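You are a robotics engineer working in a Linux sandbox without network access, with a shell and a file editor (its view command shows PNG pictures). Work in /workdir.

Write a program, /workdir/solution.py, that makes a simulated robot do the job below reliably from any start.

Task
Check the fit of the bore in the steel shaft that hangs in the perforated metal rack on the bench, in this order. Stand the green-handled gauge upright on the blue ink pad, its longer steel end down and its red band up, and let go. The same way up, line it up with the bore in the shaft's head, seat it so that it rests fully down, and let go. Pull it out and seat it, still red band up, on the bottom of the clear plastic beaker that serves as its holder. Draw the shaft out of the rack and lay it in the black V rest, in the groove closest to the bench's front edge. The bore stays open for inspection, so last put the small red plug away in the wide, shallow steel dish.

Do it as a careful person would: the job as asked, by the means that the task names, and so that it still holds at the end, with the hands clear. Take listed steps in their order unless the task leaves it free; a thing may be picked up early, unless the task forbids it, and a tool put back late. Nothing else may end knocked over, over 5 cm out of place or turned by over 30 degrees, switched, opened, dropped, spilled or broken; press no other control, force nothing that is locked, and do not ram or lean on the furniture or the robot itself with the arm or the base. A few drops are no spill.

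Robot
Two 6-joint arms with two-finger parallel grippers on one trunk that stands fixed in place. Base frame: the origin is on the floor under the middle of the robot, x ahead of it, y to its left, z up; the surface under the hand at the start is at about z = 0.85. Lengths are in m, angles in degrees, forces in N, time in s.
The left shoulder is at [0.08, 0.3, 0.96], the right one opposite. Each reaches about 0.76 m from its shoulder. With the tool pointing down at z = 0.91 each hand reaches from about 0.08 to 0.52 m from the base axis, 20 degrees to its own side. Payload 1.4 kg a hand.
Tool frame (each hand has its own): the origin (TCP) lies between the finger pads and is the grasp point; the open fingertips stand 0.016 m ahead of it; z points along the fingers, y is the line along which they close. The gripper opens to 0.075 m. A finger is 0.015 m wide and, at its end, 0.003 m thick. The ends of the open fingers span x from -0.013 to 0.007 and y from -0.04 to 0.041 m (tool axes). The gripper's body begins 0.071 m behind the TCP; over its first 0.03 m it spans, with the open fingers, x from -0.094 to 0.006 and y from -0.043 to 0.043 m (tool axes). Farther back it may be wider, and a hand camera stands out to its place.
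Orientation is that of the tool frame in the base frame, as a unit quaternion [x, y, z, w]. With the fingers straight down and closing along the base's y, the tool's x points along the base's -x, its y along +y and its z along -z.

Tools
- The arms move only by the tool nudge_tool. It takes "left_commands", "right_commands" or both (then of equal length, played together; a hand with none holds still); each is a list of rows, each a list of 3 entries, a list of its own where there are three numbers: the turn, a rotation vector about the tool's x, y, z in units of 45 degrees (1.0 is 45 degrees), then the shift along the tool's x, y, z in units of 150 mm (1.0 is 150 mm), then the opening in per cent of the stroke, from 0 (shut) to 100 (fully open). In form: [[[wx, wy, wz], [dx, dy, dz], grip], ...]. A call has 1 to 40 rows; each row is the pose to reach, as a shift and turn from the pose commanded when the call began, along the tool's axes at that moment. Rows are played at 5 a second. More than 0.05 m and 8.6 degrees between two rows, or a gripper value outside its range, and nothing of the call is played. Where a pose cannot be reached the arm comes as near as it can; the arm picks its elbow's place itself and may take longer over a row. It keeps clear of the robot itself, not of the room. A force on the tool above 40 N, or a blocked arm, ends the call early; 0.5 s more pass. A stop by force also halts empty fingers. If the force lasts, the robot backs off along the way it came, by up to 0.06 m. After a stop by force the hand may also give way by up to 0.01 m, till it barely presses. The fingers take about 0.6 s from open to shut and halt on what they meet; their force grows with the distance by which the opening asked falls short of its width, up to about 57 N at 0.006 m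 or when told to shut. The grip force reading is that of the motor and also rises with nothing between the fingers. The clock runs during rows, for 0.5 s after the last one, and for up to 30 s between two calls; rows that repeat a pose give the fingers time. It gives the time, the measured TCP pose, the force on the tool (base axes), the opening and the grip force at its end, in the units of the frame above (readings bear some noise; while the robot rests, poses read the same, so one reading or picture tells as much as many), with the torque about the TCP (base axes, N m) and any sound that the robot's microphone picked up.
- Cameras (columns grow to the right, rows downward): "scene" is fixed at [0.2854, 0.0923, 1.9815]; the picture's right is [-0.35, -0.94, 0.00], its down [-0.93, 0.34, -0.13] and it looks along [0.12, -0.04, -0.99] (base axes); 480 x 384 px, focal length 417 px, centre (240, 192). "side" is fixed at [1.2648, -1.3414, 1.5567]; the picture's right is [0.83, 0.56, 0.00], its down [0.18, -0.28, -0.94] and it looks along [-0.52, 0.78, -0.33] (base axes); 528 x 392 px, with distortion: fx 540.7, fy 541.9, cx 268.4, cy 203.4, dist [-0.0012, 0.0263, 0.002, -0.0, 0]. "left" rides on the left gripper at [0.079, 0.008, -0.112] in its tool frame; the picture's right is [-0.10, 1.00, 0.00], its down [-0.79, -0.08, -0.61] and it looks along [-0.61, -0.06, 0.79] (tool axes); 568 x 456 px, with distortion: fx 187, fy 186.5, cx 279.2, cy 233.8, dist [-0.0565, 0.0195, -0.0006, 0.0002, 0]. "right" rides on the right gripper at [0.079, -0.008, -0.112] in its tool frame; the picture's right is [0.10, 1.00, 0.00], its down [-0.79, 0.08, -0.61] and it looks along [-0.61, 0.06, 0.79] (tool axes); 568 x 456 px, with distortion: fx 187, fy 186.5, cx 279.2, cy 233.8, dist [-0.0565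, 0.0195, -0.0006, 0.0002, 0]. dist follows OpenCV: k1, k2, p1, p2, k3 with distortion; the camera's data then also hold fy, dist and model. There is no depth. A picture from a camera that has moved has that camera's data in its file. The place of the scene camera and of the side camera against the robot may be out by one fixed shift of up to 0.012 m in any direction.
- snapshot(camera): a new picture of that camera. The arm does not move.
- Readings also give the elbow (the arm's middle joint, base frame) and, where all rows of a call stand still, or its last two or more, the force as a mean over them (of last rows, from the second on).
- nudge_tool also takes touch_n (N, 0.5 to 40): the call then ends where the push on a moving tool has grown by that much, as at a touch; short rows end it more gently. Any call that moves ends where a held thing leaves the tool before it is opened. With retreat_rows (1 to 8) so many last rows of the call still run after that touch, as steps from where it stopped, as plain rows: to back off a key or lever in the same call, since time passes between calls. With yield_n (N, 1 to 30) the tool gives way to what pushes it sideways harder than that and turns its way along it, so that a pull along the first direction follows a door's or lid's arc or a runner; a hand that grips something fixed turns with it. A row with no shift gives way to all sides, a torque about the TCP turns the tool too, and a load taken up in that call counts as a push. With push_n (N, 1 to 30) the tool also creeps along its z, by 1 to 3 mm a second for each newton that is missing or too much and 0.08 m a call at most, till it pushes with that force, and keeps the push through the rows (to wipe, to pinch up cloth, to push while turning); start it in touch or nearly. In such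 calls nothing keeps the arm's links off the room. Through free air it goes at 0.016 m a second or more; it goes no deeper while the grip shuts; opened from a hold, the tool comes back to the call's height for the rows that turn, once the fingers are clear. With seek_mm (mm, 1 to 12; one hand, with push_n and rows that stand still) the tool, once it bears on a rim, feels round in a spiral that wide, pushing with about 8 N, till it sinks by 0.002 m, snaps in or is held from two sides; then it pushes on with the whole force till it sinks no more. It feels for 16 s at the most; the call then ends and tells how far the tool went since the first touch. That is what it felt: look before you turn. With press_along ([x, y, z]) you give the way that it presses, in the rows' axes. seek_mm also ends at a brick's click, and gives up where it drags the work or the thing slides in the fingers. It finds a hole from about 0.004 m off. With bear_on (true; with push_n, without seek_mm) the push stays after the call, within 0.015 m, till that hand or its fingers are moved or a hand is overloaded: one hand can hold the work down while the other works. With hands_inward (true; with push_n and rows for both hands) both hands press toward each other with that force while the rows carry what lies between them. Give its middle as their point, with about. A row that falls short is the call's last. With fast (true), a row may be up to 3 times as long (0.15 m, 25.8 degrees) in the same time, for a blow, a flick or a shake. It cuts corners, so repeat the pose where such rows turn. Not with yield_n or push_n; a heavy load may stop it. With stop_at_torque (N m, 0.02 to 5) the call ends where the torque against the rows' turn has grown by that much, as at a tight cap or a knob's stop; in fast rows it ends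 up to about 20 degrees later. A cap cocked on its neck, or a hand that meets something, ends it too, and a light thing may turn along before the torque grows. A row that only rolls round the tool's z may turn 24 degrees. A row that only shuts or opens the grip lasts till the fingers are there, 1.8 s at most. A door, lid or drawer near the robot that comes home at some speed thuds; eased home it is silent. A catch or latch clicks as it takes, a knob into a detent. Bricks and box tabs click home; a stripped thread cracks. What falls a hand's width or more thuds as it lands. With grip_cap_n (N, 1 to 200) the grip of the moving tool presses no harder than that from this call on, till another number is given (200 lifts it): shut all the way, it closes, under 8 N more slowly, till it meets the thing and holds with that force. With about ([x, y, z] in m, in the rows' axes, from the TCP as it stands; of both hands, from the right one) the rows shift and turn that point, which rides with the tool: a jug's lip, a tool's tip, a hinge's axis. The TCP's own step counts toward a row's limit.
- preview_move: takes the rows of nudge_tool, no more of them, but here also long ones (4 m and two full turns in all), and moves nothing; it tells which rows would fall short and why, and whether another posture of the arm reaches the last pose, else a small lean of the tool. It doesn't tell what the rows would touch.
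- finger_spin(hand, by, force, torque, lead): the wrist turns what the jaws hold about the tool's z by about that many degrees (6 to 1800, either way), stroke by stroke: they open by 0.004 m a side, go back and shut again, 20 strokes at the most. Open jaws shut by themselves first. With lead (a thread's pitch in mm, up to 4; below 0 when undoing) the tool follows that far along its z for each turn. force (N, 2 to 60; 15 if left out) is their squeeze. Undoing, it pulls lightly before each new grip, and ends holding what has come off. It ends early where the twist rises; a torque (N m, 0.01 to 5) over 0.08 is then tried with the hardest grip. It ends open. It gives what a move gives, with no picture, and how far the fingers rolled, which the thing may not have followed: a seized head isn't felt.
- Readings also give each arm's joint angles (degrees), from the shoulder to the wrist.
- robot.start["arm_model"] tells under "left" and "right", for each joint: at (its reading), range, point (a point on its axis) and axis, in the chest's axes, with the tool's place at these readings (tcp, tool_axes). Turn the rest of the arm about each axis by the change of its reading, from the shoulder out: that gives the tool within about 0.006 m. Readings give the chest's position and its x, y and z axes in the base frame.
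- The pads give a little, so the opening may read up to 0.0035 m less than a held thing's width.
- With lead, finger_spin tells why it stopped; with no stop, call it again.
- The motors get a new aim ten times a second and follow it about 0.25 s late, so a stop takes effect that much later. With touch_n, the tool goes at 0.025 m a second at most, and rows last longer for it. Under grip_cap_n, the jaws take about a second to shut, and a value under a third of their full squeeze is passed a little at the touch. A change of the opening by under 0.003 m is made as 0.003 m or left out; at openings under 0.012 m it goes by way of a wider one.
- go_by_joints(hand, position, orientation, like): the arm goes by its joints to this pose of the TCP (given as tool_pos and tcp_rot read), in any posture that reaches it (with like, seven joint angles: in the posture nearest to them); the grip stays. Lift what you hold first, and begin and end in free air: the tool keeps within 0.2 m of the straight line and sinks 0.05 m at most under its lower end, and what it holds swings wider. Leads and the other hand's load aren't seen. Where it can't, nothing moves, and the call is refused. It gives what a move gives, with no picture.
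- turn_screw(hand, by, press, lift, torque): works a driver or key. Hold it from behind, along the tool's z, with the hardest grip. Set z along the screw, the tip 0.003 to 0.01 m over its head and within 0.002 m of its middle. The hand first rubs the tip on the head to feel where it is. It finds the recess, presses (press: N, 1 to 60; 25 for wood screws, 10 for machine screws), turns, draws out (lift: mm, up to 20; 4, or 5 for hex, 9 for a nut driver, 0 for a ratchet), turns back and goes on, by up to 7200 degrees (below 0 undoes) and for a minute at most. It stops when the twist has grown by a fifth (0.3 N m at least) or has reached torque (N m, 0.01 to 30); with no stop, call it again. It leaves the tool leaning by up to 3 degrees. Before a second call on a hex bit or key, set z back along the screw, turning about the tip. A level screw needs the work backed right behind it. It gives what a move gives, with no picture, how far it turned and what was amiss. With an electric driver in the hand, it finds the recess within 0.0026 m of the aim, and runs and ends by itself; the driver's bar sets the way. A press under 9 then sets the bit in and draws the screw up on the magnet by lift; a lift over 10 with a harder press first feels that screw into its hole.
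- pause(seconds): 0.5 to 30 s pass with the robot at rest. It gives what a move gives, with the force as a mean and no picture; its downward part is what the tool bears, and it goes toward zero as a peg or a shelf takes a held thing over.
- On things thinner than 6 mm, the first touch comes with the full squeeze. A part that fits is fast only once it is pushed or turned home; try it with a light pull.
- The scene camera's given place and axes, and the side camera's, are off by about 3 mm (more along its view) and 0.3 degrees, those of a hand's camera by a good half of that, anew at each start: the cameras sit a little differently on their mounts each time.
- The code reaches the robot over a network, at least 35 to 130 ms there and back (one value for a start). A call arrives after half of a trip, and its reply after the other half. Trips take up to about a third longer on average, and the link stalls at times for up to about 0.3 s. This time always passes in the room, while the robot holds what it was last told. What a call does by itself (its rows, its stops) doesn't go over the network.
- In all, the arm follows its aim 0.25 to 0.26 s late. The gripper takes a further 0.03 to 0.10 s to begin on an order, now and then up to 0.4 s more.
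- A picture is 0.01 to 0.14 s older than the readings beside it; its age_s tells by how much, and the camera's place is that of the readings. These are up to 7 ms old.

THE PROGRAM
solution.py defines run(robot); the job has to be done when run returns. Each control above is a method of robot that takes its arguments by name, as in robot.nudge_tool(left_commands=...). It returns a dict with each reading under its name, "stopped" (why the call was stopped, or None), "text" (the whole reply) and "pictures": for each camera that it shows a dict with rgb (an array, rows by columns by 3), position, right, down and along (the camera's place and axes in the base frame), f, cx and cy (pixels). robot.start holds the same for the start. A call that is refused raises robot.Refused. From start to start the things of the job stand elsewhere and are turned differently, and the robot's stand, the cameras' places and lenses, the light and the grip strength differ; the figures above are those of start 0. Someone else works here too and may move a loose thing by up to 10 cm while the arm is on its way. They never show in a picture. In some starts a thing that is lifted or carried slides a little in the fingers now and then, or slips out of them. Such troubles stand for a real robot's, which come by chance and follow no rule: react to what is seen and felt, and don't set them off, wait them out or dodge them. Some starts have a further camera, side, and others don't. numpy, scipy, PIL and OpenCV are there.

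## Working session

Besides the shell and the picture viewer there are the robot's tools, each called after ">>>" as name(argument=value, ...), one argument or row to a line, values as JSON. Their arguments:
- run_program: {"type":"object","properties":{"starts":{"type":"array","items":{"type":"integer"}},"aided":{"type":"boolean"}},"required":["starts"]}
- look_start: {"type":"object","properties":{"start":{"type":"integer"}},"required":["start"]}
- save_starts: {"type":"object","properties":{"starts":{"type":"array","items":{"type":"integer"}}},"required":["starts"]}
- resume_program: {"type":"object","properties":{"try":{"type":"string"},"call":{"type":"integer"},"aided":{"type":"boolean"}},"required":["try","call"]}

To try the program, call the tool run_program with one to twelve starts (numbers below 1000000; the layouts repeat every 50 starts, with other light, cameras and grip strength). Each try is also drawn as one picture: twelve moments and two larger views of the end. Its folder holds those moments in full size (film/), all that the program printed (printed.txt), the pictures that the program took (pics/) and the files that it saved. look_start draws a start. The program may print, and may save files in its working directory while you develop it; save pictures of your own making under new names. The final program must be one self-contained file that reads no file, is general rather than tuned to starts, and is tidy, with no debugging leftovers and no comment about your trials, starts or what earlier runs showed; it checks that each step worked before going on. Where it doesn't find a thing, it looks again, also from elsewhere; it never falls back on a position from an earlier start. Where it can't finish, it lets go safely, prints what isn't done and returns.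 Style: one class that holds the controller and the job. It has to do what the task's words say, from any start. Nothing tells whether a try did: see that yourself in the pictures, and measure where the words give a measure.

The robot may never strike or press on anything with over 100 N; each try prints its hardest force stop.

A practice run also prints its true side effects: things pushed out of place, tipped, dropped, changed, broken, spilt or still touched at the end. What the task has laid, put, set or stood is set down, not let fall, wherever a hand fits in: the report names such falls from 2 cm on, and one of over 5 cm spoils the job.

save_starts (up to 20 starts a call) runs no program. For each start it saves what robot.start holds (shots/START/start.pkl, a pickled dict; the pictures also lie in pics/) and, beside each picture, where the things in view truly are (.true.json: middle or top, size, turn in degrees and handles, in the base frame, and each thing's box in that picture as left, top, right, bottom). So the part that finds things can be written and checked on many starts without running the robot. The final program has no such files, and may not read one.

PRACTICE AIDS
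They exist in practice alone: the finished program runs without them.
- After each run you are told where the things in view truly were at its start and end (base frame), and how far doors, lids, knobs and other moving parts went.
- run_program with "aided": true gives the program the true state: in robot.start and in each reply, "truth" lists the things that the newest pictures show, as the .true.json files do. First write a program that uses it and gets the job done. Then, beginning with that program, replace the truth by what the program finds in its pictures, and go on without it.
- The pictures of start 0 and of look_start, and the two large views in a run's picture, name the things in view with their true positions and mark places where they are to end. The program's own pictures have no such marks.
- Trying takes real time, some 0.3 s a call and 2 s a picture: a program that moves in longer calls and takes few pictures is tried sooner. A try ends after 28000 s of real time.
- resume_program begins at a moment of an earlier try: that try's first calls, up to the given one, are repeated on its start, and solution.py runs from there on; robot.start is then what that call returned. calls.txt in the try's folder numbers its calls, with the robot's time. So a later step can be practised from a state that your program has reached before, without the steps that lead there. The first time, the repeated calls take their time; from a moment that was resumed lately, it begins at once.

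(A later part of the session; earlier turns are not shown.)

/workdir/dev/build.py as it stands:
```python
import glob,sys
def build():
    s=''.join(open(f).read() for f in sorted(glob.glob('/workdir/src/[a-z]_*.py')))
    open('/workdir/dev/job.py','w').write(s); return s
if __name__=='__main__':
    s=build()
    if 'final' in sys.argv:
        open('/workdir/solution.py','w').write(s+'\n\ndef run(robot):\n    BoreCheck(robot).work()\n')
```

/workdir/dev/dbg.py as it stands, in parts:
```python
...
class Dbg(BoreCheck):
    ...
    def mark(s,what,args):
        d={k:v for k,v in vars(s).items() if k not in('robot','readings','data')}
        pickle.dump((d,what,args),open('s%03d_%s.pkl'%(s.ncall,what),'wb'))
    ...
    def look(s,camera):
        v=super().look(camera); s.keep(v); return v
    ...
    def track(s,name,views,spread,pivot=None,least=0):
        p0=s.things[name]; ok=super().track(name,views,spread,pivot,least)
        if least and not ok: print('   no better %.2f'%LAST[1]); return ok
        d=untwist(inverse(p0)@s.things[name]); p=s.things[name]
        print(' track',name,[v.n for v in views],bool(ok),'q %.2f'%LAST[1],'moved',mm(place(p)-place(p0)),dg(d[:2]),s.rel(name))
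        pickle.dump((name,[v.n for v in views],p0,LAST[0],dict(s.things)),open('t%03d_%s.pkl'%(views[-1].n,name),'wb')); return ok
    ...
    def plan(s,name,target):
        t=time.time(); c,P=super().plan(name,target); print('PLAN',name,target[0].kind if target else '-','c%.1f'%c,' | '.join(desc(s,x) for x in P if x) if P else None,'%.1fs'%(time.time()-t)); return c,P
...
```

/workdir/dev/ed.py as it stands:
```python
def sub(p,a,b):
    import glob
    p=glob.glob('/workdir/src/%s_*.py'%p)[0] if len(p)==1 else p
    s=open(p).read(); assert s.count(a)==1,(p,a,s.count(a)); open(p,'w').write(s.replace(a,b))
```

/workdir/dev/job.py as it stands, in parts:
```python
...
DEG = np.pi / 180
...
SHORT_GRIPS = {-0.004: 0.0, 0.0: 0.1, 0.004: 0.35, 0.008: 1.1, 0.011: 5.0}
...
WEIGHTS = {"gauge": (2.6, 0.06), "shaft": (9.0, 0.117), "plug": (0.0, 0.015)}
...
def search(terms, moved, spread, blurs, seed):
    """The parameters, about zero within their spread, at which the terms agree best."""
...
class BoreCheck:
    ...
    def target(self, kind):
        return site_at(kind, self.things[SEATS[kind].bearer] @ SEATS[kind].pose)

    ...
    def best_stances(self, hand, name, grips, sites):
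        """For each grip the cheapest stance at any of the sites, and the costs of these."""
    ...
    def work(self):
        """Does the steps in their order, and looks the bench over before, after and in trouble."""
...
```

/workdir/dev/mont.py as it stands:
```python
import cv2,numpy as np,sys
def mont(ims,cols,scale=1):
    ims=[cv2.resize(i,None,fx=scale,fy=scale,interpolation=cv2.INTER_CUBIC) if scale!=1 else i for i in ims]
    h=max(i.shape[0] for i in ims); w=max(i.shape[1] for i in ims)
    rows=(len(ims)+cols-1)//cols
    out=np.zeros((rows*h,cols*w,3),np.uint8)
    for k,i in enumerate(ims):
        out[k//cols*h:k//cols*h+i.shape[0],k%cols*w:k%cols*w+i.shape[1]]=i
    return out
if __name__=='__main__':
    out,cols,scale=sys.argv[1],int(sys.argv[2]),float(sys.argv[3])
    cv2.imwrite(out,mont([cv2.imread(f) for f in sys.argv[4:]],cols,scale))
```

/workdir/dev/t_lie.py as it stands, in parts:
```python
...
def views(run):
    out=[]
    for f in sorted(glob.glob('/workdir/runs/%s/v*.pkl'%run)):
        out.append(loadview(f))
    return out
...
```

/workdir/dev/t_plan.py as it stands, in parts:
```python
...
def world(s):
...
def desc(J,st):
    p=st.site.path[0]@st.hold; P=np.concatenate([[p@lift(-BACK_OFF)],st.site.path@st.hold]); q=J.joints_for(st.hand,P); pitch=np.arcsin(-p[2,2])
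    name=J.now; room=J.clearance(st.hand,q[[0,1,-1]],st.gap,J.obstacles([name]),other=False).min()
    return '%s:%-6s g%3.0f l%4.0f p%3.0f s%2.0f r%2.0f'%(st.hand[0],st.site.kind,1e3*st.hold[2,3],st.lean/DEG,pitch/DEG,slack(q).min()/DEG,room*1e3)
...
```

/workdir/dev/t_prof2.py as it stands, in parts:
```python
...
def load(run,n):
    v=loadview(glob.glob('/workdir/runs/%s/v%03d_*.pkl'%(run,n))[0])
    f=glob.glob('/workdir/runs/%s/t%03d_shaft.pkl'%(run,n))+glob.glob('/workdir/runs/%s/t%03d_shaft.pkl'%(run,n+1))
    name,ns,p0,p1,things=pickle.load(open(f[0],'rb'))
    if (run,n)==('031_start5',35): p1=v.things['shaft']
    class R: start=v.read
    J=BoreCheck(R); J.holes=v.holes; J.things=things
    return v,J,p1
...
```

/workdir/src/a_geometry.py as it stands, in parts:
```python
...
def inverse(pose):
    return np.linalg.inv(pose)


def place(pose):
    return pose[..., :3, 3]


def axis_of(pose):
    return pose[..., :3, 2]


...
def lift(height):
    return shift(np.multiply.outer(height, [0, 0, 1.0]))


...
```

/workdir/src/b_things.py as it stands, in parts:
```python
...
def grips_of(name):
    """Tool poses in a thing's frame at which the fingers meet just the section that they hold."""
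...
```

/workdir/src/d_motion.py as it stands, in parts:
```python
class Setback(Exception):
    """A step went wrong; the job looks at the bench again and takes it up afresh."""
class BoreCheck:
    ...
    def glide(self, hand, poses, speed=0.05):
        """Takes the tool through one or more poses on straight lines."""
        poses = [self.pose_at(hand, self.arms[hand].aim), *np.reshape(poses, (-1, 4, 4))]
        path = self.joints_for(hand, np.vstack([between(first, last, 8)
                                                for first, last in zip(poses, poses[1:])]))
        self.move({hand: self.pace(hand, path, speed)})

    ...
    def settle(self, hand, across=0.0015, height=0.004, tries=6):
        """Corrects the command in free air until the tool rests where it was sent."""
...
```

View /workdir/v/a.png

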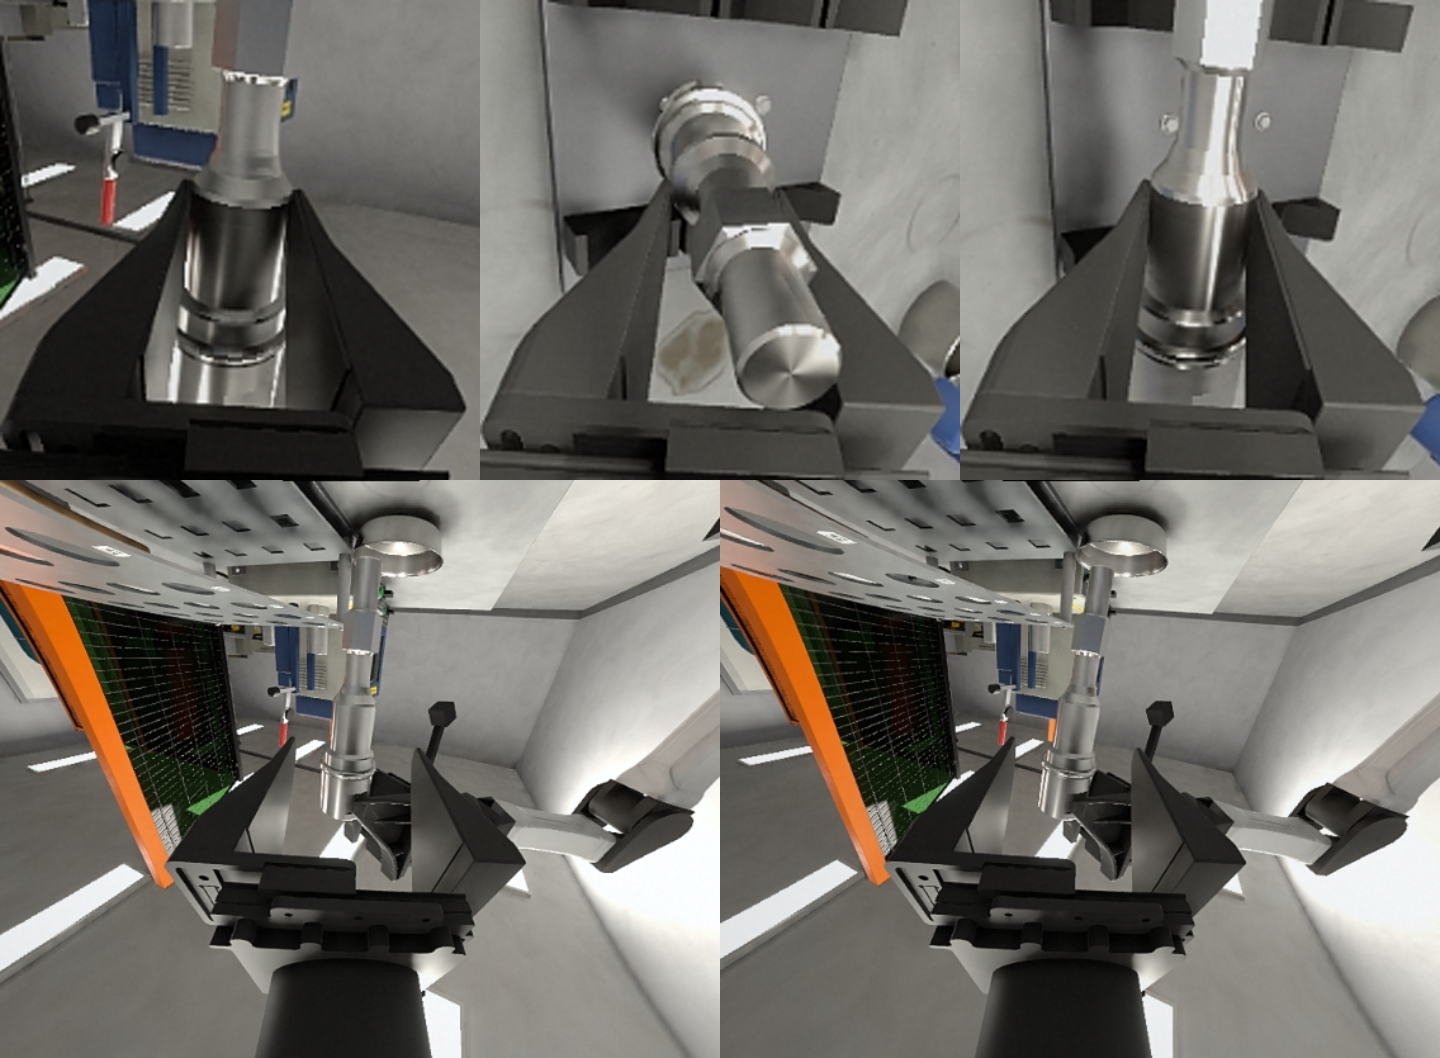

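```bash
cd /workdir/dev; export OMP_NUM_THREADS=1; cat > depth.py <<'EOF'
import sys,glob,pickle
from dbg import *
for r in sorted(glob.glob('/workdir/runs/0*_start*')):
    if r.split('/')[-1][:3] not in sys.argv[1:]: continue
    out=[]
    for f in sorted(glob.glob(r+'/s*_line_up.pkl')+glob.glob(r+'/s*_set_down.pkl')):
        d,what,a=pickle.load(open(f,'rb'))
        if a[0]!='shaft': continue
        st=a[1]; g=d['arms'][st.hand].load.grip
        P=inverse(g); # shaft in tool
        o=place(P); u=axis_of(P)
        s=(-0.003-o[0])/u[0] if abs(u[0])>0.3 else 0
        p=o+s*u
        out.append('%s %s:%s g%3.0f z%5.1f lean%4.0f'%(what[:4],st.hand[0],st.site.kind,1e3*s,1e3*p[2],np.arctan2(u[2],-u[0])/DEG))
    print(r.split('/')[-1],' | '.join(out[-2:]))
EOF
python depth.py 036 037 040 042
```

```text
036_start1 
036_start10 
036_start11 line r:rest g 93 z  3.6 lean  10 | set_ r:rest g 90 z  6.3 lean  10
036_start13 line r:rest g 94 z  0.3 lean  10 | set_ r:rest g 94 z  4.6 lean  10
036_start14 line r:rest g 94 z -0.7 lean  10 | set_ r:rest g 94 z  2.7 lean  10
036_start15 
036_start16 
036_start17 line r:rest g 94 z -0.0 lean  10 | set_ r:rest g 94 z  2.6 lean  10
036_start18 
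036_start19 
036_start21 line r:rest g 95 z  4.0 lean  -0 | set_ r:rest g 94 z  8.4 lean  -0
036_start22 
037_start1 line r:rest g 93 z  4.1 lean  10 | set_ r:rest g 93 z  9.5 lean  18
037_start10 line r:rest g 93 z -0.6 lean  10 | set_ r:rest g 97 z  5.3 lean  10
037_start12 line r:rest g 95 z  0.2 lean  10 | set_ r:rest g 92 z -6.0 lean   7
037_start15 line r:rest g 95 z  5.0 lean  10 | set_ r:rest g 94 z 11.1 lean  12
037_start16 line r:rest g 95 z  4.5 lean  -0 | set_ r:rest g 95 z  5.2 lean  -0
037_start18 line r:rest g 95 z  3.5 lean   0 | set_ r:rest g 96 z  3.9 lean   0
037_start19 line r:rest g 93 z  4.3 lean  -0 | set_ r:rest g 92 z  5.3 lean  -0
037_start22 line r:rest g 99 z  4.3 lean  10 | set_ r:rest g 99 z  8.3 lean   8
037_start23 line r:rest g 95 z  4.5 lean   0 | set_ r:rest g 94 z  9.8 lean   0
037_start24 line r:rest g 96 z  3.6 lean  -0 | set_ r:rest g 94 z  6.3 lean  -0
037_start25 
037_start26 line r:rest g 93 z  0.2 lean  10 | set_ r:rest g 94 z  8.7 lean  10
040_start27 line r:rest g104 z  3.6 lean  10 | set_ r:rest g101 z  2.2 lean  10
040_start28 line r:rest g 95 z  9.3 lean -10 | set_ r:rest g100 z 15.9 lean  -1
040_start29 line r:rest g 95 z  0.9 lean  10 | set_ r:rest g 94 z  3.6 lean  10
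040_start30 line r:rest g102 z  4.1 lean  10 | set_ r:rest g104 z  7.8 lean  10
040_start31 line r:rest g102 z  4.3 lean  10 | set_ r:rest g103 z  6.4 lean  10
040_start32 line r:rest g 94 z  4.4 lean  -0 | set_ r:rest g 93 z  9.2 lean  -0
040_start33 line r:rest g 96 z  3.8 lean  -0 | set_ r:rest g 96 z 10.2 lean  -0
040_start34 line r:rest g 96 z  4.1 lean  -0 | set_ r:rest g 95 z  7.6 lean  -0
040_start35 line r:rest g 93 z -0.9 lean  -0 | set_ r:rest g 92 z  1.2 lean  -0
040_start36 line r:rest g 95 z -0.3 lean  10 | set_ r:rest g 93 z -5.4 lean  10
040_start37 line r:rest g 94 z  3.3 lean  -0 | set_ r:rest g 90 z  7.0 lean  -3
040_start39 line r:rest g 95 z  0.7 lean   0 | set_ r:rest g100 z  0.5 lean   0Traceback (most recent call last):
  File "/workdir/dev/depth.py", line 7, in <module>
    d,what,a=pickle.load(open(f,'rb'))
             ~~~~~~~~~~~^^^^^^^^^^^^^^
AttributeError: Can't get attribute 'Refused' on <module '__main__' from '/workdir/dev/depth.py'>
```

```bash
cd /workdir/dev; export OMP_NUM_THREADS=1; sed -i "s/if k not in('robot','readings','data')/if k not in('robot','readings','data','troubles')/" dbg.py; cat > depth2.py <<'EOF'
import sys,glob,pickle,re
from dbg import *
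class Refused(Exception): pass
def vec(s): return np.array([float(x) for x in s.split()])
rows=[]
for r in sorted(glob.glob('/workdir/runs/0*_start*')):
    if r.split('/')[-1][:3] not in sys.argv[1:]: continue
    L=open(r+'/log.txt',errors='ignore').read().split('\n')
    for i,l in enumerate(L):
        if '> hand_over shaft' not in l: continue
        seg=L[i:i+70]
        j=[k for k,x in enumerate(seg) if 'track shaft' in x]
        if not j: continue
        j=j[0]; n=int(re.search(r'\[(\d+)\]',seg[j]).group(1))
        v=pickle.load(open(glob.glob(r+'/v%03d_*.pkl'%n)[0],'rb')); h=v['camera']; z=axis_of(v['tools'][h]); x=v['tools'][h][:3,0]
        err=vec(re.search(r'err \[([^]]*)\]',seg[j]).group(1))
        k=[k for k in range(j,len(seg)) if ' %s n3 '%h[0] in seg[k]]
        if not k: continue
        k=k[0]; at=lambda s:vec(re.search(r'at \[([^]]*)\]',s).group(1)); ms=lambda s:vec(re.search(r'miss \[([^]]*)\]',s).group(1))
        m=[s for s in seg[k:k+4] if ' %s n5 '%h[0] in s and 'T[' in s]
        if not m: continue
        T=vec(re.search(r'T\[([^]]*)\]',m[0]).group(1)); T+=0.5*np.sign(T)
        mk=sorted(glob.glob(r+'/s*_hand_over.pkl')); st=[pickle.load(open(f,'rb'))[2] for f in mk]; st=[a for a in st if a[0]=='shaft'][-1][2]
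        P=inverse(st.hold); plan=1e3*place(P@lift(0.09))
        rows.append([plan[2],err@z,ms(seg[k-1])@z,ms(seg[k])@z,(T-at(m[0]))@z-plan[2],(T-at(m[0]))@x-plan[0]])
        print(r.split('/')[-1],np.round(rows[-1],1))
print('plan, vision err z, miss before, miss after shut, true-plan z, x'); print(np.mean(rows,0).round(1),np.std(rows,0).round(1))
EOF
python depth2.py 037 040 042
```

```text
037_start1 [ 3.  -2.7 -1.  -0.5  3.7  0.2]
037_start10 [-1.  -2.7 -1.   0.1  3.8 -2.1]
037_start12 [-1.   4.6  0.2 -0.5 -5.  -1.3]
037_start15 [ 3.  -0.4 -1.4 -1.2  2.2 -0.7]
037_start16 [ 4.   0.9 -0.2 -0.5 -1.2  3.6]
037_start18 [ 4.  -1.8  0.2  0.5  1.2  1.4]
037_start19 [ 4.  -1.2 -1.  -0.4  0.3 -2.3]
037_start22 [ 1.7 -1.1 -1.  -0.6  2.3 -2.8]
037_start23 [ 4.  -2.2 -1.6 -0.5  2.5 -0.7]
037_start24 [ 4.  -1.   0.3  0.4  0.4  0.5]
037_start26 [-1.  -7.1 -0.3 -0.6  7.3  0.9]
040_start27 [ 1.7  2.1  0.3  0.6 -2.3  3.6]
040_start28 [ 9.  -1.3  1.   1.   0.   1.5]
040_start29 [-1.  -3.3 -1.6 -1.1  5.  -0.6]
040_start30 [ 1.7  0.7 -0.2 -0.2 -0.6  2.6]
040_start31 [ 1.7 -3.3 -0.7 -0.5  2.4 -0.5]
040_start32 [ 4.  -1.2 -0.4 -0.4  1.9 -0.8]
040_start33 [ 4.   0.8 -0.2  0.1 -1.2  2.1]
040_start34 [ 4.  -0.6 -1.  -0.1  1.7 -2.1]
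040_start35 [-0.   0.5  0.6  1.  -2.4 -3.2]
040_start36 [-1.   5.  -0.2  0.1 -5.2 -3.7]
040_start37 [ 4.  -3.5  0.5  0.6  1.9 -3.9]
040_start39 [-0.  -1.  -0.8 -0.7  2.3  0.8]
042_start90 [ 9.   1.8  0.2 -0.9 -2.3  2.6]
042_start97 [-0.  -1.3 -0.3  0.2  1.2  2. ]
plan, vision err z, miss before, miss after shut, true-plan z, x
[ 2.5 -0.8 -0.4 -0.2  0.8 -0.1] [2.8 2.5 0.7 0.6 2.8 2.2]
```

```bash
cd /workdir/dev; cat t_plan.py; cat sum_plan.py; nproc; ls
```

```text
from show import *
from cam import start
TN2={k:v for k,v in TN.items() if k!='shaft'}
def GY(t): return (t['yaw']+90)*DEG
def world(s):
    d,T=start(s)
    class R: start=d
    J=BoreCheck(R); b=T['bore']['c']
    grid=np.c_[tuple(combinations(range(4),range(6)))]*HOLE_PITCH; J.holes=np.c_[grid-grid[2]+b[:2],np.full(24,RACK_TOP)]; J.edge=J.holes[0,0]-BENCH_FRONT
    for n,k in TN2.items():
        if k in T:
            c=T[k]['c']; J.things[n]=resting(c[0],c[1],T[k]['yaw']*DEG*(n=='pad') if n!='gauge' else GY(T[k]),POSTURES['gauge'][0] if n=='gauge' else np.eye(4)); J.seats[n]='bench'
        else: print('missing',s,n)
    J.things['shaft']=shift([b[0],b[1],0.858]); J.seats['shaft']='rack'; return J
def desc(J,st):
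    p=st.site.path[0]@st.hold; P=np.concatenate([[p@lift(-BACK_OFF)],st.site.path@st.hold]); q=J.joints_for(st.hand,P); pitch=np.arcsin(-p[2,2])
    name=J.now; room=J.clearance(st.hand,q[[0,1,-1]],st.gap,J.obstacles([name]),other=False).min()
    return '%s:%-6s g%3.0f l%4.0f p%3.0f s%2.0f r%2.0f'%(st.hand[0],st.site.kind,1e3*st.hold[2,3],st.lean/DEG,pitch/DEG,slack(q).min()/DEG,room*1e3)
if __name__=='__main__':
  for s in eval(sys.argv[1]):
    J=world(s); th=J.things
    for name,kind,_ in STEPS:
        J.now=name; tg=J.target(kind); c,P=J.plan(name,[tg]); det=DETOUR_COST+J.least_cost(name,tg)
        if c>det:
            t=time.time(); f,A=J.plan_aside(name); print('#  relay? %.1f+%.1f vs %.1f'%(f,det,c),A and ' | '.join(desc(J,x) for x in A),A and mm(place(A[-1].site.path[0])),'%.1fs'%(time.time()-t))
            if f+det<c: th[name]=A[-1].site.path[0]; J.seats[name]='bench'; c,P=J.plan(name,[tg])
        print('%2d'%s,name[0],'c%.1f'%c,' | '.join(desc(J,x) for x in P) if P else kind+' NONE',flush=True)
        th[name]=tg.path[0]; J.seats[name]=kind
import re,numpy as np
A=[l for f in('/tmp/p1.txt','/tmp/p2.txt') for l in open(f)]
print(''.join(l for l in A if l[0]=='#'))
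L=[l for l in A if l[0]!='#']
for k in range(5):
    R=L[k::5]; c=np.array([float(l.split()[2][1:]) for l in R]); print(k,'air',sum('air' in l for l in R),np.percentile(c[np.isfinite(c)],[0,50,90,100]))
    for i in np.argsort(-c)[:4]: print('    ',re.sub(' +',' ',R[i].rstrip()))
2
__pycache__
build.py
cam.py
chk.py
crop.py
dbg.py
depth.py
depth2.py
drive_full.py
drive_last.py
drops
e1.py
e2.py
e3.py
e4.py
ed.py
final_041.py
fit.py
job.py
kin.py
lg
lib.py
ls_
meas.py
mont.py
rackfit.py
sheet.py
show.py
sum_plan.py
t_25.py
t_28.py
t_47.py
t_blk.py
t_blk2.py
t_bore.py
t_bore2.py
t_bore3.py
t_bore4.py
t_bore5.py
t_bv.py
t_dim.py
t_find.py
t_g.py
t_gd.py
t_ho.py
t_k.py
t_lag.py
t_lie.py
t_ml.py
t_ml2.py
t_ml3.py
t_ml4.py
t_ml5.py
t_ml6.py
t_ml7.py
t_pad.py
t_plan.py
t_prof.py
t_prof2.py
t_prof3.py
t_rack.py
t_rest.py
t_route.py
t_scene.py
t_sh.py
t_sh2.py
t_sh3.py
t_sh4.py
t_sv.py
t_sv2.py
t_tmp.py
t_watch.py
table.py
tshow.py
zs
```

```bash
cd /workdir/dev; export OMP_NUM_THREADS=1; cat > t_depth.py <<'EOF'
from t_plan import *
def dep(hold):
    P=inverse(hold); o=place(P); u=axis_of(P); s=(-0.003-o[0])/u[0]; return 1e3*s,1e3*(o+s*u)[2]
def prep(s):
    J=world(s); J.now='shaft'; J.things['gauge']=J.target('beaker').path[0]; J.seats['gauge']='beaker'; return J
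if __name__=='__main__':
  g=grips_of('shaft')
  for s in eval(sys.argv[1]):
    J=prep(s); b,c=J.best_stances('right','shaft',g,[J.target('rest')]); print('== ',s)
    for k in np.argsort(c+g.cost)[:9]:
        if np.isfinite(c[k]): print('  h%3.0f lean%4.0f g%3.0f d%4.1f grip %.1f stance %.1f'%(1e3*g.height[k],g.lean[k]/DEG,*dep(g.poses[k]),g.cost[k],c[k]),desc(J,b[k])[-14:])
EOF
python t_depth.py '[0,40,47,15]'
```

```text
Traceback (most recent call last):
  File "/workdir/dev/t_depth.py", line 9, in <module>
    J=prep(s); b,c=J.best_stances('right','shaft',g,[J.target('rest')]); print('== ',s)
  File "/workdir/dev/t_depth.py", line 5, in prep
    J=world(s); J.now='shaft'; J.things['gauge']=J.target('beaker').path[0]; J.seats['gauge']='beaker'; return J
  File "/workdir/dev/t_plan.py", line 8, in world
    J=BoreCheck(R); b=T['bore']['c']
  File "/workdir/dev/job.py", line 798, in __init__
    self.troubles = Setback, robot.Refused, ValueError, LookupError, cv2.error
                             ^^^^^^^^^^^^^
AttributeError: type object 'R' has no attribute 'Refused'
```

```bash
cd /workdir/dev; export OMP_NUM_THREADS=1; sed -i 's/    class R: start=d/    class R: start=d; Refused=KeyError/' t_plan.py; python t_depth.py '[0,40,47,15]'
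```

```text
==  0
  h110 lean 180 g110 d 0.0 grip 0.1 stance 1.6 0 p 68 s15 r23
  h103 lean 170 g103 d 0.0 grip 0.3 stance 1.6 0 p 65 s17 r26
  h110 lean 180 g110 d-4.0 grip 0.0 stance 1.9 0 p 68 s15 r20
  h110 lean 180 g110 d 4.0 grip 0.3 stance 1.6 0 p 68 s15 r25
  h103 lean 180 g103 d 0.0 grip 0.3 stance 1.6 0 p 68 s14 r18
  h103 lean 160 g103 d-0.0 grip 0.3 stance 1.7 0 p 60 s18 r27
  h103 lean 170 g103 d 4.0 grip 0.6 stance 1.5 0 p 65 s17 r30
  h103 lean 160 g103 d 4.0 grip 0.6 stance 1.5 0 p 60 s18 r35
  h103 lean 170 g103 d-4.0 grip 0.2 stance 1.9 0 p 65 s17 r17
==  40
  h103 lean 160 g103 d-0.0 grip 0.3 stance 2.5 0 p 48 s23 r15
  h103 lean 160 g103 d 4.0 grip 0.6 stance 2.3 0 p 48 s23 r18
  h 96 lean 160 g 96 d 0.0 grip 0.5 stance 2.6 0 p 48 s24 r14
  h 96 lean 160 g 96 d 4.0 grip 0.8 stance 2.5 0 p 48 s24 r15
  h 96 lean 150 g 96 d 4.0 grip 0.8 stance 2.5 0 p 43 s19 r23
  h 96 lean 150 g 96 d 0.0 grip 0.5 stance 2.8 0 p 43 s19 r14
  h103 lean 170 g103 d 4.0 grip 0.6 stance 3.0 0 p 59 s11 r12
  h103 lean 160 g103 d 8.0 grip 1.3 stance 2.3 0 p 48 s23 r19
  h103 lean 170 g103 d 0.0 grip 0.3 stance 3.3 0 p 59 s11 r11
==  47
  h110 lean 180 g110 d 4.0 grip 0.3 stance 3.0 0 p 45 s17 r22
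  h110 lean 180 g110 d 0.0 grip 0.1 stance 3.3 0 p 45 s16 r14
  h103 lean 170 g103 d 4.0 grip 0.6 stance 3.0 0 p 44 s19 r21
  h103 lean -10 g103 d 4.0 grip 0.6 stance 3.0 0 p 44 s18 r21
  h103 lean 180 g103 d 4.0 grip 0.6 stance 3.0 0 p 45 s17 r17
  h103 lean 160 g103 d 4.0 grip 0.6 stance 3.0 0 p 42 s17 r19
  h103 lean -20 g103 d 4.0 grip 0.6 stance 3.0 0 p 42 s18 r19
  h103 lean 180 g103 d 0.0 grip 0.3 stance 3.3 0 p 45 s16 r14
  h 96 lean 170 g 96 d 4.0 grip 0.8 stance 3.0 0 p 44 s19 r21
==  15
  h110 lean 180 g110 d 0.0 grip 0.1 stance 2.3 0 p 52 s26 r19
  h110 lean 180 g110 d 4.0 grip 0.3 stance 2.3 0 p 52 s26 r22
  h103 lean 180 g103 d 0.0 grip 0.3 stance 2.4 0 p 52 s26 r15
  h103 lean 170 g103 d 0.0 grip 0.3 stance 2.4 0 p 51 s22 r16
  h103 lean -10 g103 d 0.0 grip 0.3 stance 2.5 0 p 51 s25 r16
  h103 lean 180 g103 d 4.0 grip 0.6 stance 2.3 0 p 52 s26 r18
  h103 lean -10 g103 d 4.0 grip 0.6 stance 2.3 0 p 51 s25 r26
  h103 lean 170 g103 d 4.0 grip 0.6 stance 2.3 0 p 51 s22 r26
  h103 lean 160 g103 d-0.0 grip 0.3 stance 2.6 0 p 48 s18 r15
```

```bash
cd /workdir/dev; export OMP_NUM_THREADS=1; sed -i "s/for k in np.argsort(c+g.cost)\[:9\]:/for k in np.argsort(c+g.cost+1e3*(g.lean>1.5))[:7]:/" t_depth.py; python t_depth.py '[0,40,47,28,15]'
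```

```text
==  0
  h 96 lean   0 g 96 d 0.0 grip 0.5 stance 1.7 0 p 67 s18 r20
  h 96 lean   0 g 96 d 4.0 grip 0.8 stance 1.5 0 p 67 s18 r22
  h103 lean -10 g103 d 0.0 grip 0.3 stance 2.0 0 p 59 s23 r16
  h103 lean -10 g103 d 4.0 grip 0.6 stance 1.8 0 p 59 s23 r18
  h 96 lean -10 g 96 d-0.0 grip 0.5 stance 2.0 0 p 59 s23 r14
  h 96 lean -10 g 96 d 4.0 grip 0.8 stance 1.9 0 p 59 s23 r16
  h103 lean   0 g103 d 8.0 grip 1.3 stance 1.4 0 p 67 s18 r29
==  40
  h 96 lean  10 g 96 d 8.0 grip 1.5 stance 2.5 0 p 51 s22 r15
  h 96 lean -20 g 96 d 8.0 grip 1.5 stance 5.5 0 p 54 s10 r 7
  h103 lean -20 g103 d 8.0 grip 1.3 stance 6.1 0 p 54 s11 r 7
  h103 lean   0 g103 d 8.0 grip 1.3 stance 6.4 0 p 60 s10 r 7
  h 96 lean  10 g 96 d11.0 grip 5.4 stance 2.4 0 p 51 s23 r17
  h 96 lean -20 g 96 d11.0 grip 5.4 stance 4.3 0 p 54 s11 r 9
  h103 lean -20 g103 d11.0 grip 5.2 stance 4.7 0 p 54 s11 r 8
==  47
  h103 lean -10 g103 d 4.0 grip 0.6 stance 3.0 0 p 44 s18 r21
  h103 lean -20 g103 d 4.0 grip 0.6 stance 3.0 0 p 42 s18 r19
  h 96 lean -10 g 96 d 4.0 grip 0.8 stance 3.0 0 p 44 s19 r21
  h 96 lean -20 g 96 d 4.0 grip 0.8 stance 3.1 0 p 42 s18 r19
  h 96 lean   0 g 96 d 4.0 grip 0.8 stance 3.1 0 p 45 s17 r20
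  h 96 lean   0 g 96 d 0.0 grip 0.5 stance 3.4 0 p 45 s16 r14
  h103 lean -10 g103 d 0.0 grip 0.3 stance 3.6 0 p 44 s18 r12
==  28
==  15
  h103 lean -10 g103 d 0.0 grip 0.3 stance 2.5 0 p 51 s25 r16
  h103 lean -10 g103 d 4.0 grip 0.6 stance 2.3 0 p 51 s25 r26
  h 96 lean -10 g 96 d-0.0 grip 0.5 stance 2.4 0 p 51 s25 r16
  h103 lean -20 g103 d 4.0 grip 0.6 stance 2.4 0 p 48 s27 r15
  h103 lean -20 g103 d 0.0 grip 0.3 stance 2.7 0 p 48 s26 r13
  h 96 lean   0 g 96 d 0.0 grip 0.5 stance 2.6 0 p 52 s21 r19
  h 96 lean -10 g 96 d 4.0 grip 0.8 stance 2.4 0 p 51 s26 r26
```

```bash
cd /workdir/dev; cat > /tmp/e.py <<'EOF'
from ed import sub
sub('g','''        if not self.track(name, [self.look(hand)], spread):
            raise Setback(f"the {name} isn't where it was")
        self.glide(hand, [self.things[name] @ hold @ lift(-0.02), self.things[name] @ hold], 0.04)
        self.settle(hand, 0.002, 0.003, 2)
''','''        views = []
        for way in [(-0.02, 0.0)] + [(0.0,)] * (kind == "air"):
            views.append(self.look(hand))
            if not self.track(name, views, spread):
                raise Setback(f"the {name} isn't where it was")
            self.glide(hand, self.things[name] @ hold @ lift(way), 0.04)
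            self.settle(hand, 0.002, 0.003, 2)
''')
sub('b','''    cost = cost + [SHORT_GRIPS[key] for key in short]
''','''    cost = cost + np.array([SHORT_GRIPS[key] for key in short]) * max(WEIGHTS[name][0] / 3, 1)
''')
sub('b','''# What it costs to stop so far short of a hold, and the steps of lean and spin between grips.
''','''# What it costs to stop so far short of a hold (more for a heavy thing, which may then swing in
# the fingers), and the steps of lean and spin between grips.
''')
EOF
PYTHONPATH=. python /tmp/e.py; python build.py; cat > ../solution.py <<'EOF'
import sys,os; sys.path.insert(0,'/workdir/dev')
from dbg import *
import traceback
def run(robot):
    job.ROUNDS=2
    J=Dbg(robot); J.done={'pad','bore','beaker'}; J.seats={'shaft':None,'gauge':'beaker'}
    try: J.work()
    except Exception: print(traceback.format_exc())
    print('END real %.0f'%(time.time()-J.t0))
EOF
cp ../solution.py drive_shaft.py
```

```text
(no output)
```

>>> resume_program(
  try="041_start90",
  call=326,
  aided=true,
)

```text
start 90: the program ran to its end; ended at 887 s after 103 calls; force stops 0; side effects: bench shaft was dropped, not set down; picture: runs/045_start90/film.png
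truly, at the start (base frame, m): green plug gauge middle [0.497, -0.02, 0.863], turned -90.0 degrees; ink pad top [0.461, -0.307, 0.864], turned 87.0 degrees; shaft bore at A4 top [0.7, 0.032, 0.999], turned -90.0 degrees; beaker top [0.57, -0.188, 0.854], turned 164.0 degrees; steel shaft middle [0.7, 0.032, 0.948], turned -16.0 degrees; black V rest front groove top [0.66, -0.3, 0.868], turned -90.0 degrees; red bore plug middle [0.47, 0.048, 0.867], turned -8.0 degrees; steel parts dish middle [0.572, 0.313, 0.871], turned -51.0 degrees; ink pad middle [0.425, -0.305, 0.858], turned 87.0 degrees; plastic beaker middle [0.57, -0.188, 0.893], turned 164.0 degrees; right bench drawer middle [0.533, -0.429, 0.74], slid to 0.0 (shut 0.0, open 0.34); left bench drawer middle [0.533, 0.47, 0.74], slid to 0.0 (shut 0.0, open 0.34); leak tester start button middle [0.66, 0.528, 0.886], slid to -0.0 (shut 0.0, open 0.004); leak tester power switch middle [0.657, 0.577, 0.879], turned to 0.0 degrees (shut 0.0, open 90.0)
truly, at the end (base frame, m): green plug gauge middle [0.531, -0.165, 0.923], turned -140.0 degrees; ink pad top [0.461, -0.307, 0.864], turned 87.0 degrees; shaft bore at A4 top [0.675, -0.303, 0.885], turned -1.0 degrees; beaker top [0.544, -0.172, 0.854], turned 175.0 degrees; steel shaft middle [0.659, -0.256, 0.895], turned -150.0 degrees; black V rest front groove top [0.66, -0.3, 0.868], turned -90.0 degrees; red bore plug middle [0.47, 0.048, 0.867], turned -8.0 degrees; steel parts dish middle [0.572, 0.313, 0.871], turned -51.0 degrees; ink pad middle [0.425, -0.305, 0.858], turned 87.0 degrees
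truly, parts that move: right bench drawer slides from 0 (shut) to 340 (open) mm: 0 at the start, 0 to 0 on the way, 0 at the end; left bench drawer slides from 0 (shut) to 340 (open) mm: 0 at the start, 0 to 0 on the way, 0 at the end; leak tester start button slides from 0 (shut) to 4 (open) mm: -0 at the start, -0 to -0 on the way, -0 at the end; leak tester power switch turns from 0 (shut) to 90 (open) degrees: 0 at the start, 0 to 0 on the way, 0 at the end; clamp wedge bolt slides from 0 (shut) to 72 (open) mm: 0 at the start, 0 to 0 on the way, 0 at the end; kitchen scale tare button slides from 0 (shut) to 2 (open) mm: -0 at the start, -0 to -0 on the way, -0 at the end; laser marker door turns from 0 (shut) to 115 (open) degrees: 0 at the start, 0 to 0 on the way, 0 at the end; laser marker start button slides from 0 (shut) to 4 (open) mm: -0 at the start, -0 to -0 on the way, -0 at the end
```

```bash
cd /workdir; grep -a -v "sight\| look \|no better" runs/045_start90/log.txt | grep -a -v '#.* l n\|#.* r n[1-9][0-9]' | sed 's/  */ /g; s/\[ /[/g; s/ \]/]/g; s/ dq \[[^]]*\]//' | cut -c1-170 | head -70; cat dev/tshow.py | head -40; cat dev/show.py | head -40
```

```text
 > recover
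 #5 t567.6 r n0 at [277.2 -559.5 1147.3] miss [0.4 0.4 0.1] gap 75.0 w0.0 
 > survey
 #22 t603.3 r n1 at [564.3 -167.1 1140.9] miss [1.7 -0.5 1.] gap 75.0 w0.0 
 #25 t608.8 r n1 at [576.9 -37.4 1116.7] miss [-0.3 0.6 -3.4] gap 75.0 w0.0 
 #28 t614.6 r n1 at [377. -262.3 1079.1] miss [-0.7 -0.6 -0.9] gap 75.0 w0.0 
 locate pad True [463. -314. 850.] err [-25.6 -336.1 0.] tilt 0.0 true None bench q [0.65 0.65 0.31 0.28] n 4 2s
 locate beaker True [546. -179. 850.] err [-25.9 -336.5 0.] tilt 0.0 true 0 bench q [0.38 0.22 0.14 0.12] n 4 2s
 locate dish False [576. 309. 850.] err [-23.1 -333.7 0.] tilt 0.0 true 0 bench q [0.39 0.38 0.2 0.19] n 4 3s
 locate rest False [665. -306. 850.] err [-22.4 -335.6 0.] tilt 0.0 true None bench q [0.39 0.35 0.29 0.26] n 4 1s
 locate shaft False [764. -626. 859.] err [62.7 -611.7 -19.5] tilt 79.3 true 101 bench q [0.19 0.14 0.11 0.1] n 8 9s
 locate gauge False [626. 510. 865.] err [133.7 364.8 -58.1] tilt 90.0 true 20 bench q [0.16 0.15 0.14 0.13] n 24 13s
 locate plug True [473. 43. 850.] err [-24.7 -334.3 0.] tilt 0.0 true 0 bench q [0.72 0.72 0.72 0.72] n 4 1s
 > look_closer dish
 track dish [9] True q 0.46 moved [-1.5 -1.1 -0.] [0. -0.] err [-24.5 -334.7 0.] tilt 0.0 true 0
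 > look_closer rest
 #36 t673.8 r n1 at [555.5 -274.1 1035.6] miss [-0.8 0.3 -4.5] gap 75.0 w0.0 
 track rest [10] True q 0.60 moved [-2.8 1.3 -0.] [0. -0.] err [-25.2 -334.2 0.] tilt 0.0 true None
 > look_closer shaft
 #40 t686.9 r n1 at [618. -478.7 1045.6] miss [0.2 -0. 3.6] gap 75.0 w0.0 
 track shaft [11] False q 0.04 moved [0. 0. 0.] [-0. 0.] err [62.7 -611.7 -19.5] tilt 79.3 true 101
 > look_closer gauge
 track gauge [12] False q 0.08 moved [0. 0. 0.] [-0. -0.] err [133.7 364.8 -58.1] tilt 90.0 true 20
 > bring shaft rest
Setback: the shaft isn't seen.
 > recover
 #48 t704.1 r n0 at [279.5 -559.9 1149.5] miss [0.3 0.1 -0.1] gap 75.0 w0.0 
 > survey
 #64 t737.3 r n1 at [563.2 -161.6 1128.4] miss [2.7 -1.4 -11.8] gap 75.0 w0.0 
 #67 t742.8 r n1 at [615.5 -131.5 1117.] miss [0.8 -0.4 -3.1] gap 75.0 w0.0 
 #70 t748.7 r n1 at [463.4 -57. 1127.8] miss [0.6 0.9 -2.2] gap 75.0 w0.0 
 #73 t754.7 r n1 at [377. -253.9 1080.3] miss [0.4 -0.1 0.3] gap 75.0 w0.0 
 locate pad True [463. -314. 850.] err [-25.1 -336.6 0.] tilt 0.0 true None bench q [0.62] n 1 0s
 locate beaker True [546. -179. 850.] err [-25.9 -336.4 0.] tilt 0.0 true 0 bench q [0.37] n 1 0s
 locate dish True [575. 308. 850.] err [-24.8 -334.8 0.] tilt 0.0 true 0 bench q [0.42] n 1 0s
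 locate rest False [664. -306. 850.] err [-23.3 -335. 0.] tilt 0.0 true None bench q [0.36 0.36 0.33 0.25] n 5 2s
 locate shaft False [659. -202. 889.] err [-27.2 -365. -4.5] tilt 89.0 true 101 rest q [0.19 0.14 0.13 0.12] n 10 13s
 locate gauge False [512. -160. 988.] err [-26. -331.4 -0.3] tilt 161.6 true 20 bench q [0.36 0.34 0.14 0.12] n 26 16s
 locate plug True [473. 43. 850.] err [-24.9 -334.7 -0.] tilt 0.0 true 0 bench q [0.74] n 1 0s
 > look_closer rest
 #77 t797.7 r n1 at [552.5 -337.5 1037.4] miss [-1.1 -0.8 -2.4] gap 75.0 w0.0 
 track rest [22] True q 0.58 moved [-1.6 2.9 -0.] [0. 0.] err [-26.8 -331.3 0.] tilt 0.0 true None
 > look_closer shaft
 #81 t808.9 r n1 at [586.2 -523.9 1053.6] miss [-0.9 -0.5 1.5] gap 75.0 w0.0 
 track shaft [23] False q 0.07 moved [0. 0. 0.] [-0. 0.] err [62.7 -611.7 -19.5] tilt 79.3 true 101
 > look_closer shaft
 #85 t821.3 r n1 at [583.5 -237.1 1029.4] miss [-1.5 -1.9 2.4] gap 75.0 w0.0 
 track shaft [24] True q 0.30 moved [-9.2 -4.3 0.2] [0.01 5.77] err [-27.4 -368.8 -4.2] tilt 89.0 true 101
 > look_closer gauge
 track gauge [25] False q 0.10 moved [0. 0. 0.] [-0. -0.] err [133.7 364.8 -58.1] tilt 90.0 true 20
 > look_closer gauge
 #93 t842.6 r n1 at [494.3 -252.5 1058.2] miss [-1.3 -0.1 -1.2] gap 75.0 w0.0 
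 track gauge [26] True q 0.35 moved [-1.6 3.1 0.] [0. -0.] err [-27.5 -328.3 -0.3] tilt 161.6 true 20
 > bring gauge beaker
PLAN gauge beaker cinf None 2.5s
PLAN gauge bench cinf None 9.2s
PLAN gauge bench c21.5 r:bench g 56 l 190 p 14 q5 -76 q6 -84 | r:bench g 56 l 190 p 78 q5 11 q6 -48 9.8s
 > take gauge
 > grasp gauge
 #97 t876.3 r n2 at [518.3 -226.6 946.7] miss [0.3 0. -2.2] gap 52.0 w0.0 
 track gauge [27] False q 0.19 moved [0. 0. 0.] [-0. 0.] err [-27.5 -328.3 -0.3] tilt 161.6 true 20
Setback: the gauge isn't where it was.
 > recover
 #100 t878.2 r n0 at [518.1 -227.3 947.1] miss [-0.2 -0.8 0.3] gap 52.0 w0.0 
 #101 t879.6 r n3 at [519.6 -227.1 946.7] miss [1.3 -0.5 -0.] gap 72.0 w0.0 
 #102 t880.5 r n1 at [519.6 -227.1 946.7] miss [1.3 -0.5 0.] gap 72.0 w0.0 
Not done: seat the gauge in the beaker.
Not done: lay the shaft in the V rest's front groove.
Not done: put the plug in the dish.
END real 536
from show import *
import glob,os
def tview(run,specs,s=float(os.environ.get("S",2.2)),half=int(os.environ.get("HALF",105))):
    ims=[]
    for sp in specs:
        f=glob.glob('/workdir/runs/%s/t%03d_%s*.pkl'%(run,int(sp.split(':')[0]),(sp+':').split(':')[1]))[0]
        name,ns,p0,p1,things=pickle.load(open(f,'rb'))
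        for n in ns:
            v=loadview(glob.glob('/workdir/runs/%s/v%03d_*.pkl'%(run,n))[0])
            class R: start=v.read
            J=BoreCheck(R); J.holes=v.holes; J.things=things; model=J.model_of(name); k=s*(2.5 if v.camera=='scene' else 1)
            im=canvas(v,k)
            for t in terms_of(model,[v],p1): dots(im,trace(t,p1[None])[0],k,(0,255,0) if t.directions is not None else (255,255,0),0.7)
            c=project(v,place(p1@lift(MID.get(name,0.02)))[None])[0]; c=np.clip(c,half*s/k,np.array(v.rgb.shape[1::-1])-half*s/k)
            im=cv2.getRectSubPix(im,(int(2*half*s),)*2,tuple(float(a) for a in c*k)); im=im if v.camera=='scene' else np.ascontiguousarray(im[::-1,::-1])
            cv2.putText(im,'%d %s %s'%(n,v.camera,name),(5,20),0,0.6,(255,255,0),2); ims.append(im)
    return ims
if __name__=='__main__':
    ims=[]
    for a in sys.argv[2:]:
        run,sp=a.split('/'); ims+=tview(run,sp.split(','))
    save('/workdir/v/a.png',mont(ims,int(sys.argv[1])))
import sys; sys.path.insert(0,'/workdir/dev')
from dbg import *
from mont import mont
def save(f,rgb): cv2.imwrite(f,np.ascontiguousarray(rgb[...,::-1]))
def canvas(v,s=1.5,mask=False):
    im=v.rgb.copy()
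    if mask: im[v.free==0]=im[v.free==0]*0.6+np.array([90,0,0])
    return cv2.resize(im,None,fx=s,fy=s,interpolation=cv2.INTER_CUBIC)
def dots(im,uv,s,col=(0,255,0),r=0.7):
    for p in np.reshape(uv,(-1,2)):
        if abs(p).max()<3000: cv2.circle(im,tuple(np.int32(((p+0.5)*s-0.5)*8)),int(r*8),col,-1,cv2.LINE_AA,3)
def finish(im,v,s,txt='',crop=(0,330,60,500)):
    if v.camera in HANDS: im=np.ascontiguousarray(im[int(crop[0]*s):int(crop[1]*s),int(crop[2]*s):int(crop[3]*s)][::-1,::-1])
    cv2.putText(im,'%s %s %s'%(getattr(v,'n',''),v.camera,txt),(5,20),0,0.6,(255,255,0),2); return im
if __name__=='__main__':
    run,cols,s=sys.argv[1],int(sys.argv[2]),float(sys.argv[3]); import glob; ims=[]
    for n in sys.argv[4:]:
        v=loadview(glob.glob('/workdir/runs/%s*/v%03d_*.pkl'%(run,int(n)))[0]); ims.append(finish(canvas(v,s),v,s))
    save('/workdir/v/a.png',mont(ims,cols))
def plane(v,o,u,w,ur,wr,res=0.0004,grid=0.02):
    U,V=np.meshgrid(np.arange(ur[0],ur[1],res),np.arange(wr[1],wr[0],-res))
    uv=project(v,np.array(o)+U[...,None]*np.array(u)+V[...,None]*np.array(w)); im=cv2.remap(v.rgb,uv,None,cv2.INTER_CUBIC)
    for g in np.arange(np.ceil(ur[0]/grid)*grid,ur[1],grid):
        x=int(round((g-ur[0])/res)); im[::6,min(x,im.shape[1]-1)]=(255,255,0); cv2.putText(im,'%d'%round(g*1e3),(x+2,12),0,0.4,(255,0,255),1)
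    for g in np.arange(np.ceil(wr[0]/grid)*grid,wr[1],grid):
        y=int(round((wr[1]-g)/res)); im[min(y,im.shape[0]-1),::6]=(255,255,0); cv2.putText(im,'%d'%round(g*1e3),(2,y-2),0,0.4,(255,0,255),1)
    return im
```

```bash
cd /workdir/dev; export OMP_NUM_THREADS=1; cat t_find.py | head -40; cat cam.py | head -30; sed -i 's/class R: start=v.read/class R: start=v.read; Refused=KeyError/' tshow.py; python - <<'EOF'
import pickle
v=pickle.load(open('/workdir/runs/045_start90/v013_scene.pkl','rb')); print(v['T']['steel shaft'],v['T']['green plug gauge'],v['T']['bore'])
EOF
ls /workdir/runs/045_start90/v0* | xargs -n1 basename | tr '\n' ' '
```

```text
from show import *
from cam import start
TN={'gauge':'green plug gauge','plug':'red bore plug','pad':'ink pad_top','beaker':'plastic beaker','dish':'steel parts dish','rest':'black V rest front groove_top'}
MID={'gauge':0.0685}
def screens(holes):
    low,high=holes.min(0)-RACK_MARGIN,holes.max(0)+RACK_MARGIN
    return [box((low[0],low[1],0),high)]
def find(name,views,holes,low=(0.3,-0.65),high=(0.8,0.55)):
    model=thing_model(name,screens(holes)); R=[]
    for x,y,yaw in scour(name,views,low,high):
        sp=np.array([0,0,10*DEG if name in('gauge','pad') else 0,0.004,0.004,0])
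        R.append(fit(model,views,resting(name,x,y,yaw),shift([x,y,BENCH]),sp))
    R.sort(key=lambda r:-r[1]); return R,model
def overlay(views,model,pose,s=3,half=50):
    ims=[]
    for v in views:
        T=model(v,pose); c=project(v,carry(pose,np.array([[0,0,0.03]])))[0]
        if not(0<c[0]<v.rgb.shape[1] and 0<c[1]<v.rgb.shape[0]): continue
        im=canvas(v,s)
        for t in T:
            if len(t.points): dots(im,trace(t,pose[None])[0],s,(0,255,0) if t.directions is not None else (255,255,0),0.8)
        im=cv2.getRectSubPix(im,(2*half*s,2*half*s),tuple(float(a) for a in c*s)); ims.append(im if v.camera=='scene' else np.ascontiguousarray(im[::-1,::-1]))
    return ims
if __name__=='__main__':
  for run in sys.argv[1:]:
    V=[Record(**d) for d in pickle.load(open('/workdir/v/cal_%s.pkl'%run,'rb'))]; holes=V[0].holes; T=V[-1].T; o=holes[2]-T['bore']['c']; o[2]=0; ims=[]
    print(run)
    for name in TN:
        t=time.time(); R,model=find(name,V,holes); pose=R[0][0]; c=carry(pose,np.array([[0,0,MID.get(name,0)]]))[0]
        p2,q2=fit(model,V,pose,shift(c),np.array([0,0,2*DEG*(name in('gauge','pad')),.003,.003,.003]))
        print('  %-7s'%name,'q',np.round([r[1] for r in R],2),'err',mm(c-T[TN[name]]['c']-o)[:2],'free dz',mm(place(p2)-place(pose)),'yaw',dg(np.arctan2(*pose[1::-1,2 if name=='gauge' else 0])),T[TN[name]]['yaw'],'%.1fs'%(time.time()-t))
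        o_=overlay(V,model,pose,2,55); ims+=(o_+[o_[0]*0]*8)[:8]
    save('/workdir/v/a.png',mont(ims,8))
import numpy as np, cv2, pickle, json, glob
from lib import *
class Cam:
    def __init__(s,pic):
        s.rgb=np.asarray(pic['rgb']); s.p=np.array(pic['position'],float)
        s.R=Rot.from_matrix(np.array([pic['right'],pic['down'],pic['along']]).T).as_matrix()
        s.fx=pic['f']; s.fy=pic.get('fy',pic['f']); s.cx=pic['cx']; s.cy=pic['cy']; s.dist=np.array(pic.get('dist',np.zeros(5)),float)
        s.K=np.array([[s.fx,0,s.cx],[0,s.fy,s.cy],[0,0,1.]])
    def proj(s,P,off=-0.5):
        c=(np.asarray(P,float)-s.p)@s.R
        z=np.maximum(c[...,2],1e-6); x=c[...,0]/z; y=c[...,1]/z; r2=x*x+y*y
        k1,k2,p1,p2,k3=s.dist; f=1+r2*(k1+r2*(k2+r2*k3))
        xd=x*f+2*p1*x*y+p2*(r2+2*x*x); yd=y*f+p1*(r2+2*y*y)+2*p2*x*y
        return np.stack([s.fx*xd+s.cx+off,s.fy*yd+s.cy+off],-1)
    def ray(s,uv,off=-0.5):
        uv=np.asarray(uv,float)-off; n=cv2.undistortPointsIter(uv.reshape(-1,1,2),s.K,s.dist,None,None,(3,30,1e-9)).reshape(-1,2)
        d=np.c_[n,np.ones(len(n))]@s.R.T; d/=np.linalg.norm(d,axis=1)[:,None]
        return d.reshape(uv.shape[:-1]+(3,))
    def on(s,uv,z):
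        d=s.ray(uv); return s.p+d*((z-s.p[2])/d[...,2])[...,None]
    def ortho(s,z,x0,x1,y0,y1,res):
        # rows: x falling, cols: y falling
        X,Y=np.meshgrid(np.arange(x1,x0,-res),np.arange(y1,y0,-res),indexing='ij')
        uv=s.proj(np.stack([X,Y,np.full_like(X,z)],-1)).astype(np.float32)
        return cv2.remap(s.rgb,uv[...,0],uv[...,1],cv2.INTER_CUBIC)
def start(s):
    d=pickle.load(open(f'/workdir/shots/{s}/start.pkl','rb')); T={}
    for f in glob.glob(f'/workdir/shots/{s}/pics/*.true.json'):
        T.update(truth(json.load(open(f))['things']))
    return d,T
{'name': 'steel shaft', 'centre': [0.659, -0.256, 0.895], 'size': [0.047, 0.047, 0.18], 'yaw': -150.0, 'tilt': 101, 'foot_top_z': [0.845, 0.946], 'c': array([ 0.659, -0.256,  0.895])} {'name': 'green plug gauge', 'centre': [0.531, -0.165, 0.923], 'size': [0.028, 0.027, 0.137], 'yaw': -140.0, 'tilt': 20, 'foot_top_z': [0.852, 0.993], 'c': array([ 0.531, -0.165,  0.923])} {'name': 'shaft bore at A4', 'top': [0.675, -0.303, 0.885], 'size': [0.028, 0.028], 'yaw': -1.0, 'c': array([ 0.675, -0.303,  0.885])}
v000_scene.pkl v001_scene.pkl v002_left.pkl v003_left.pkl v004_left.pkl v005_left.pkl v006_right.pkl v007_right.pkl v008_right.pkl v009_left.pkl v010_right.pkl v011_right.pkl v012_left.pkl v013_scene.pkl v014_left.pkl v015_left.pkl v016_left.pkl v017_left.pkl v018_right.pkl v019_right.pkl v020_right.pkl v021_right.pkl v022_right.pkl v023_right.pkl v024_right.pkl v025_left.pkl v026_right.pkl v027_right.pkl 
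```

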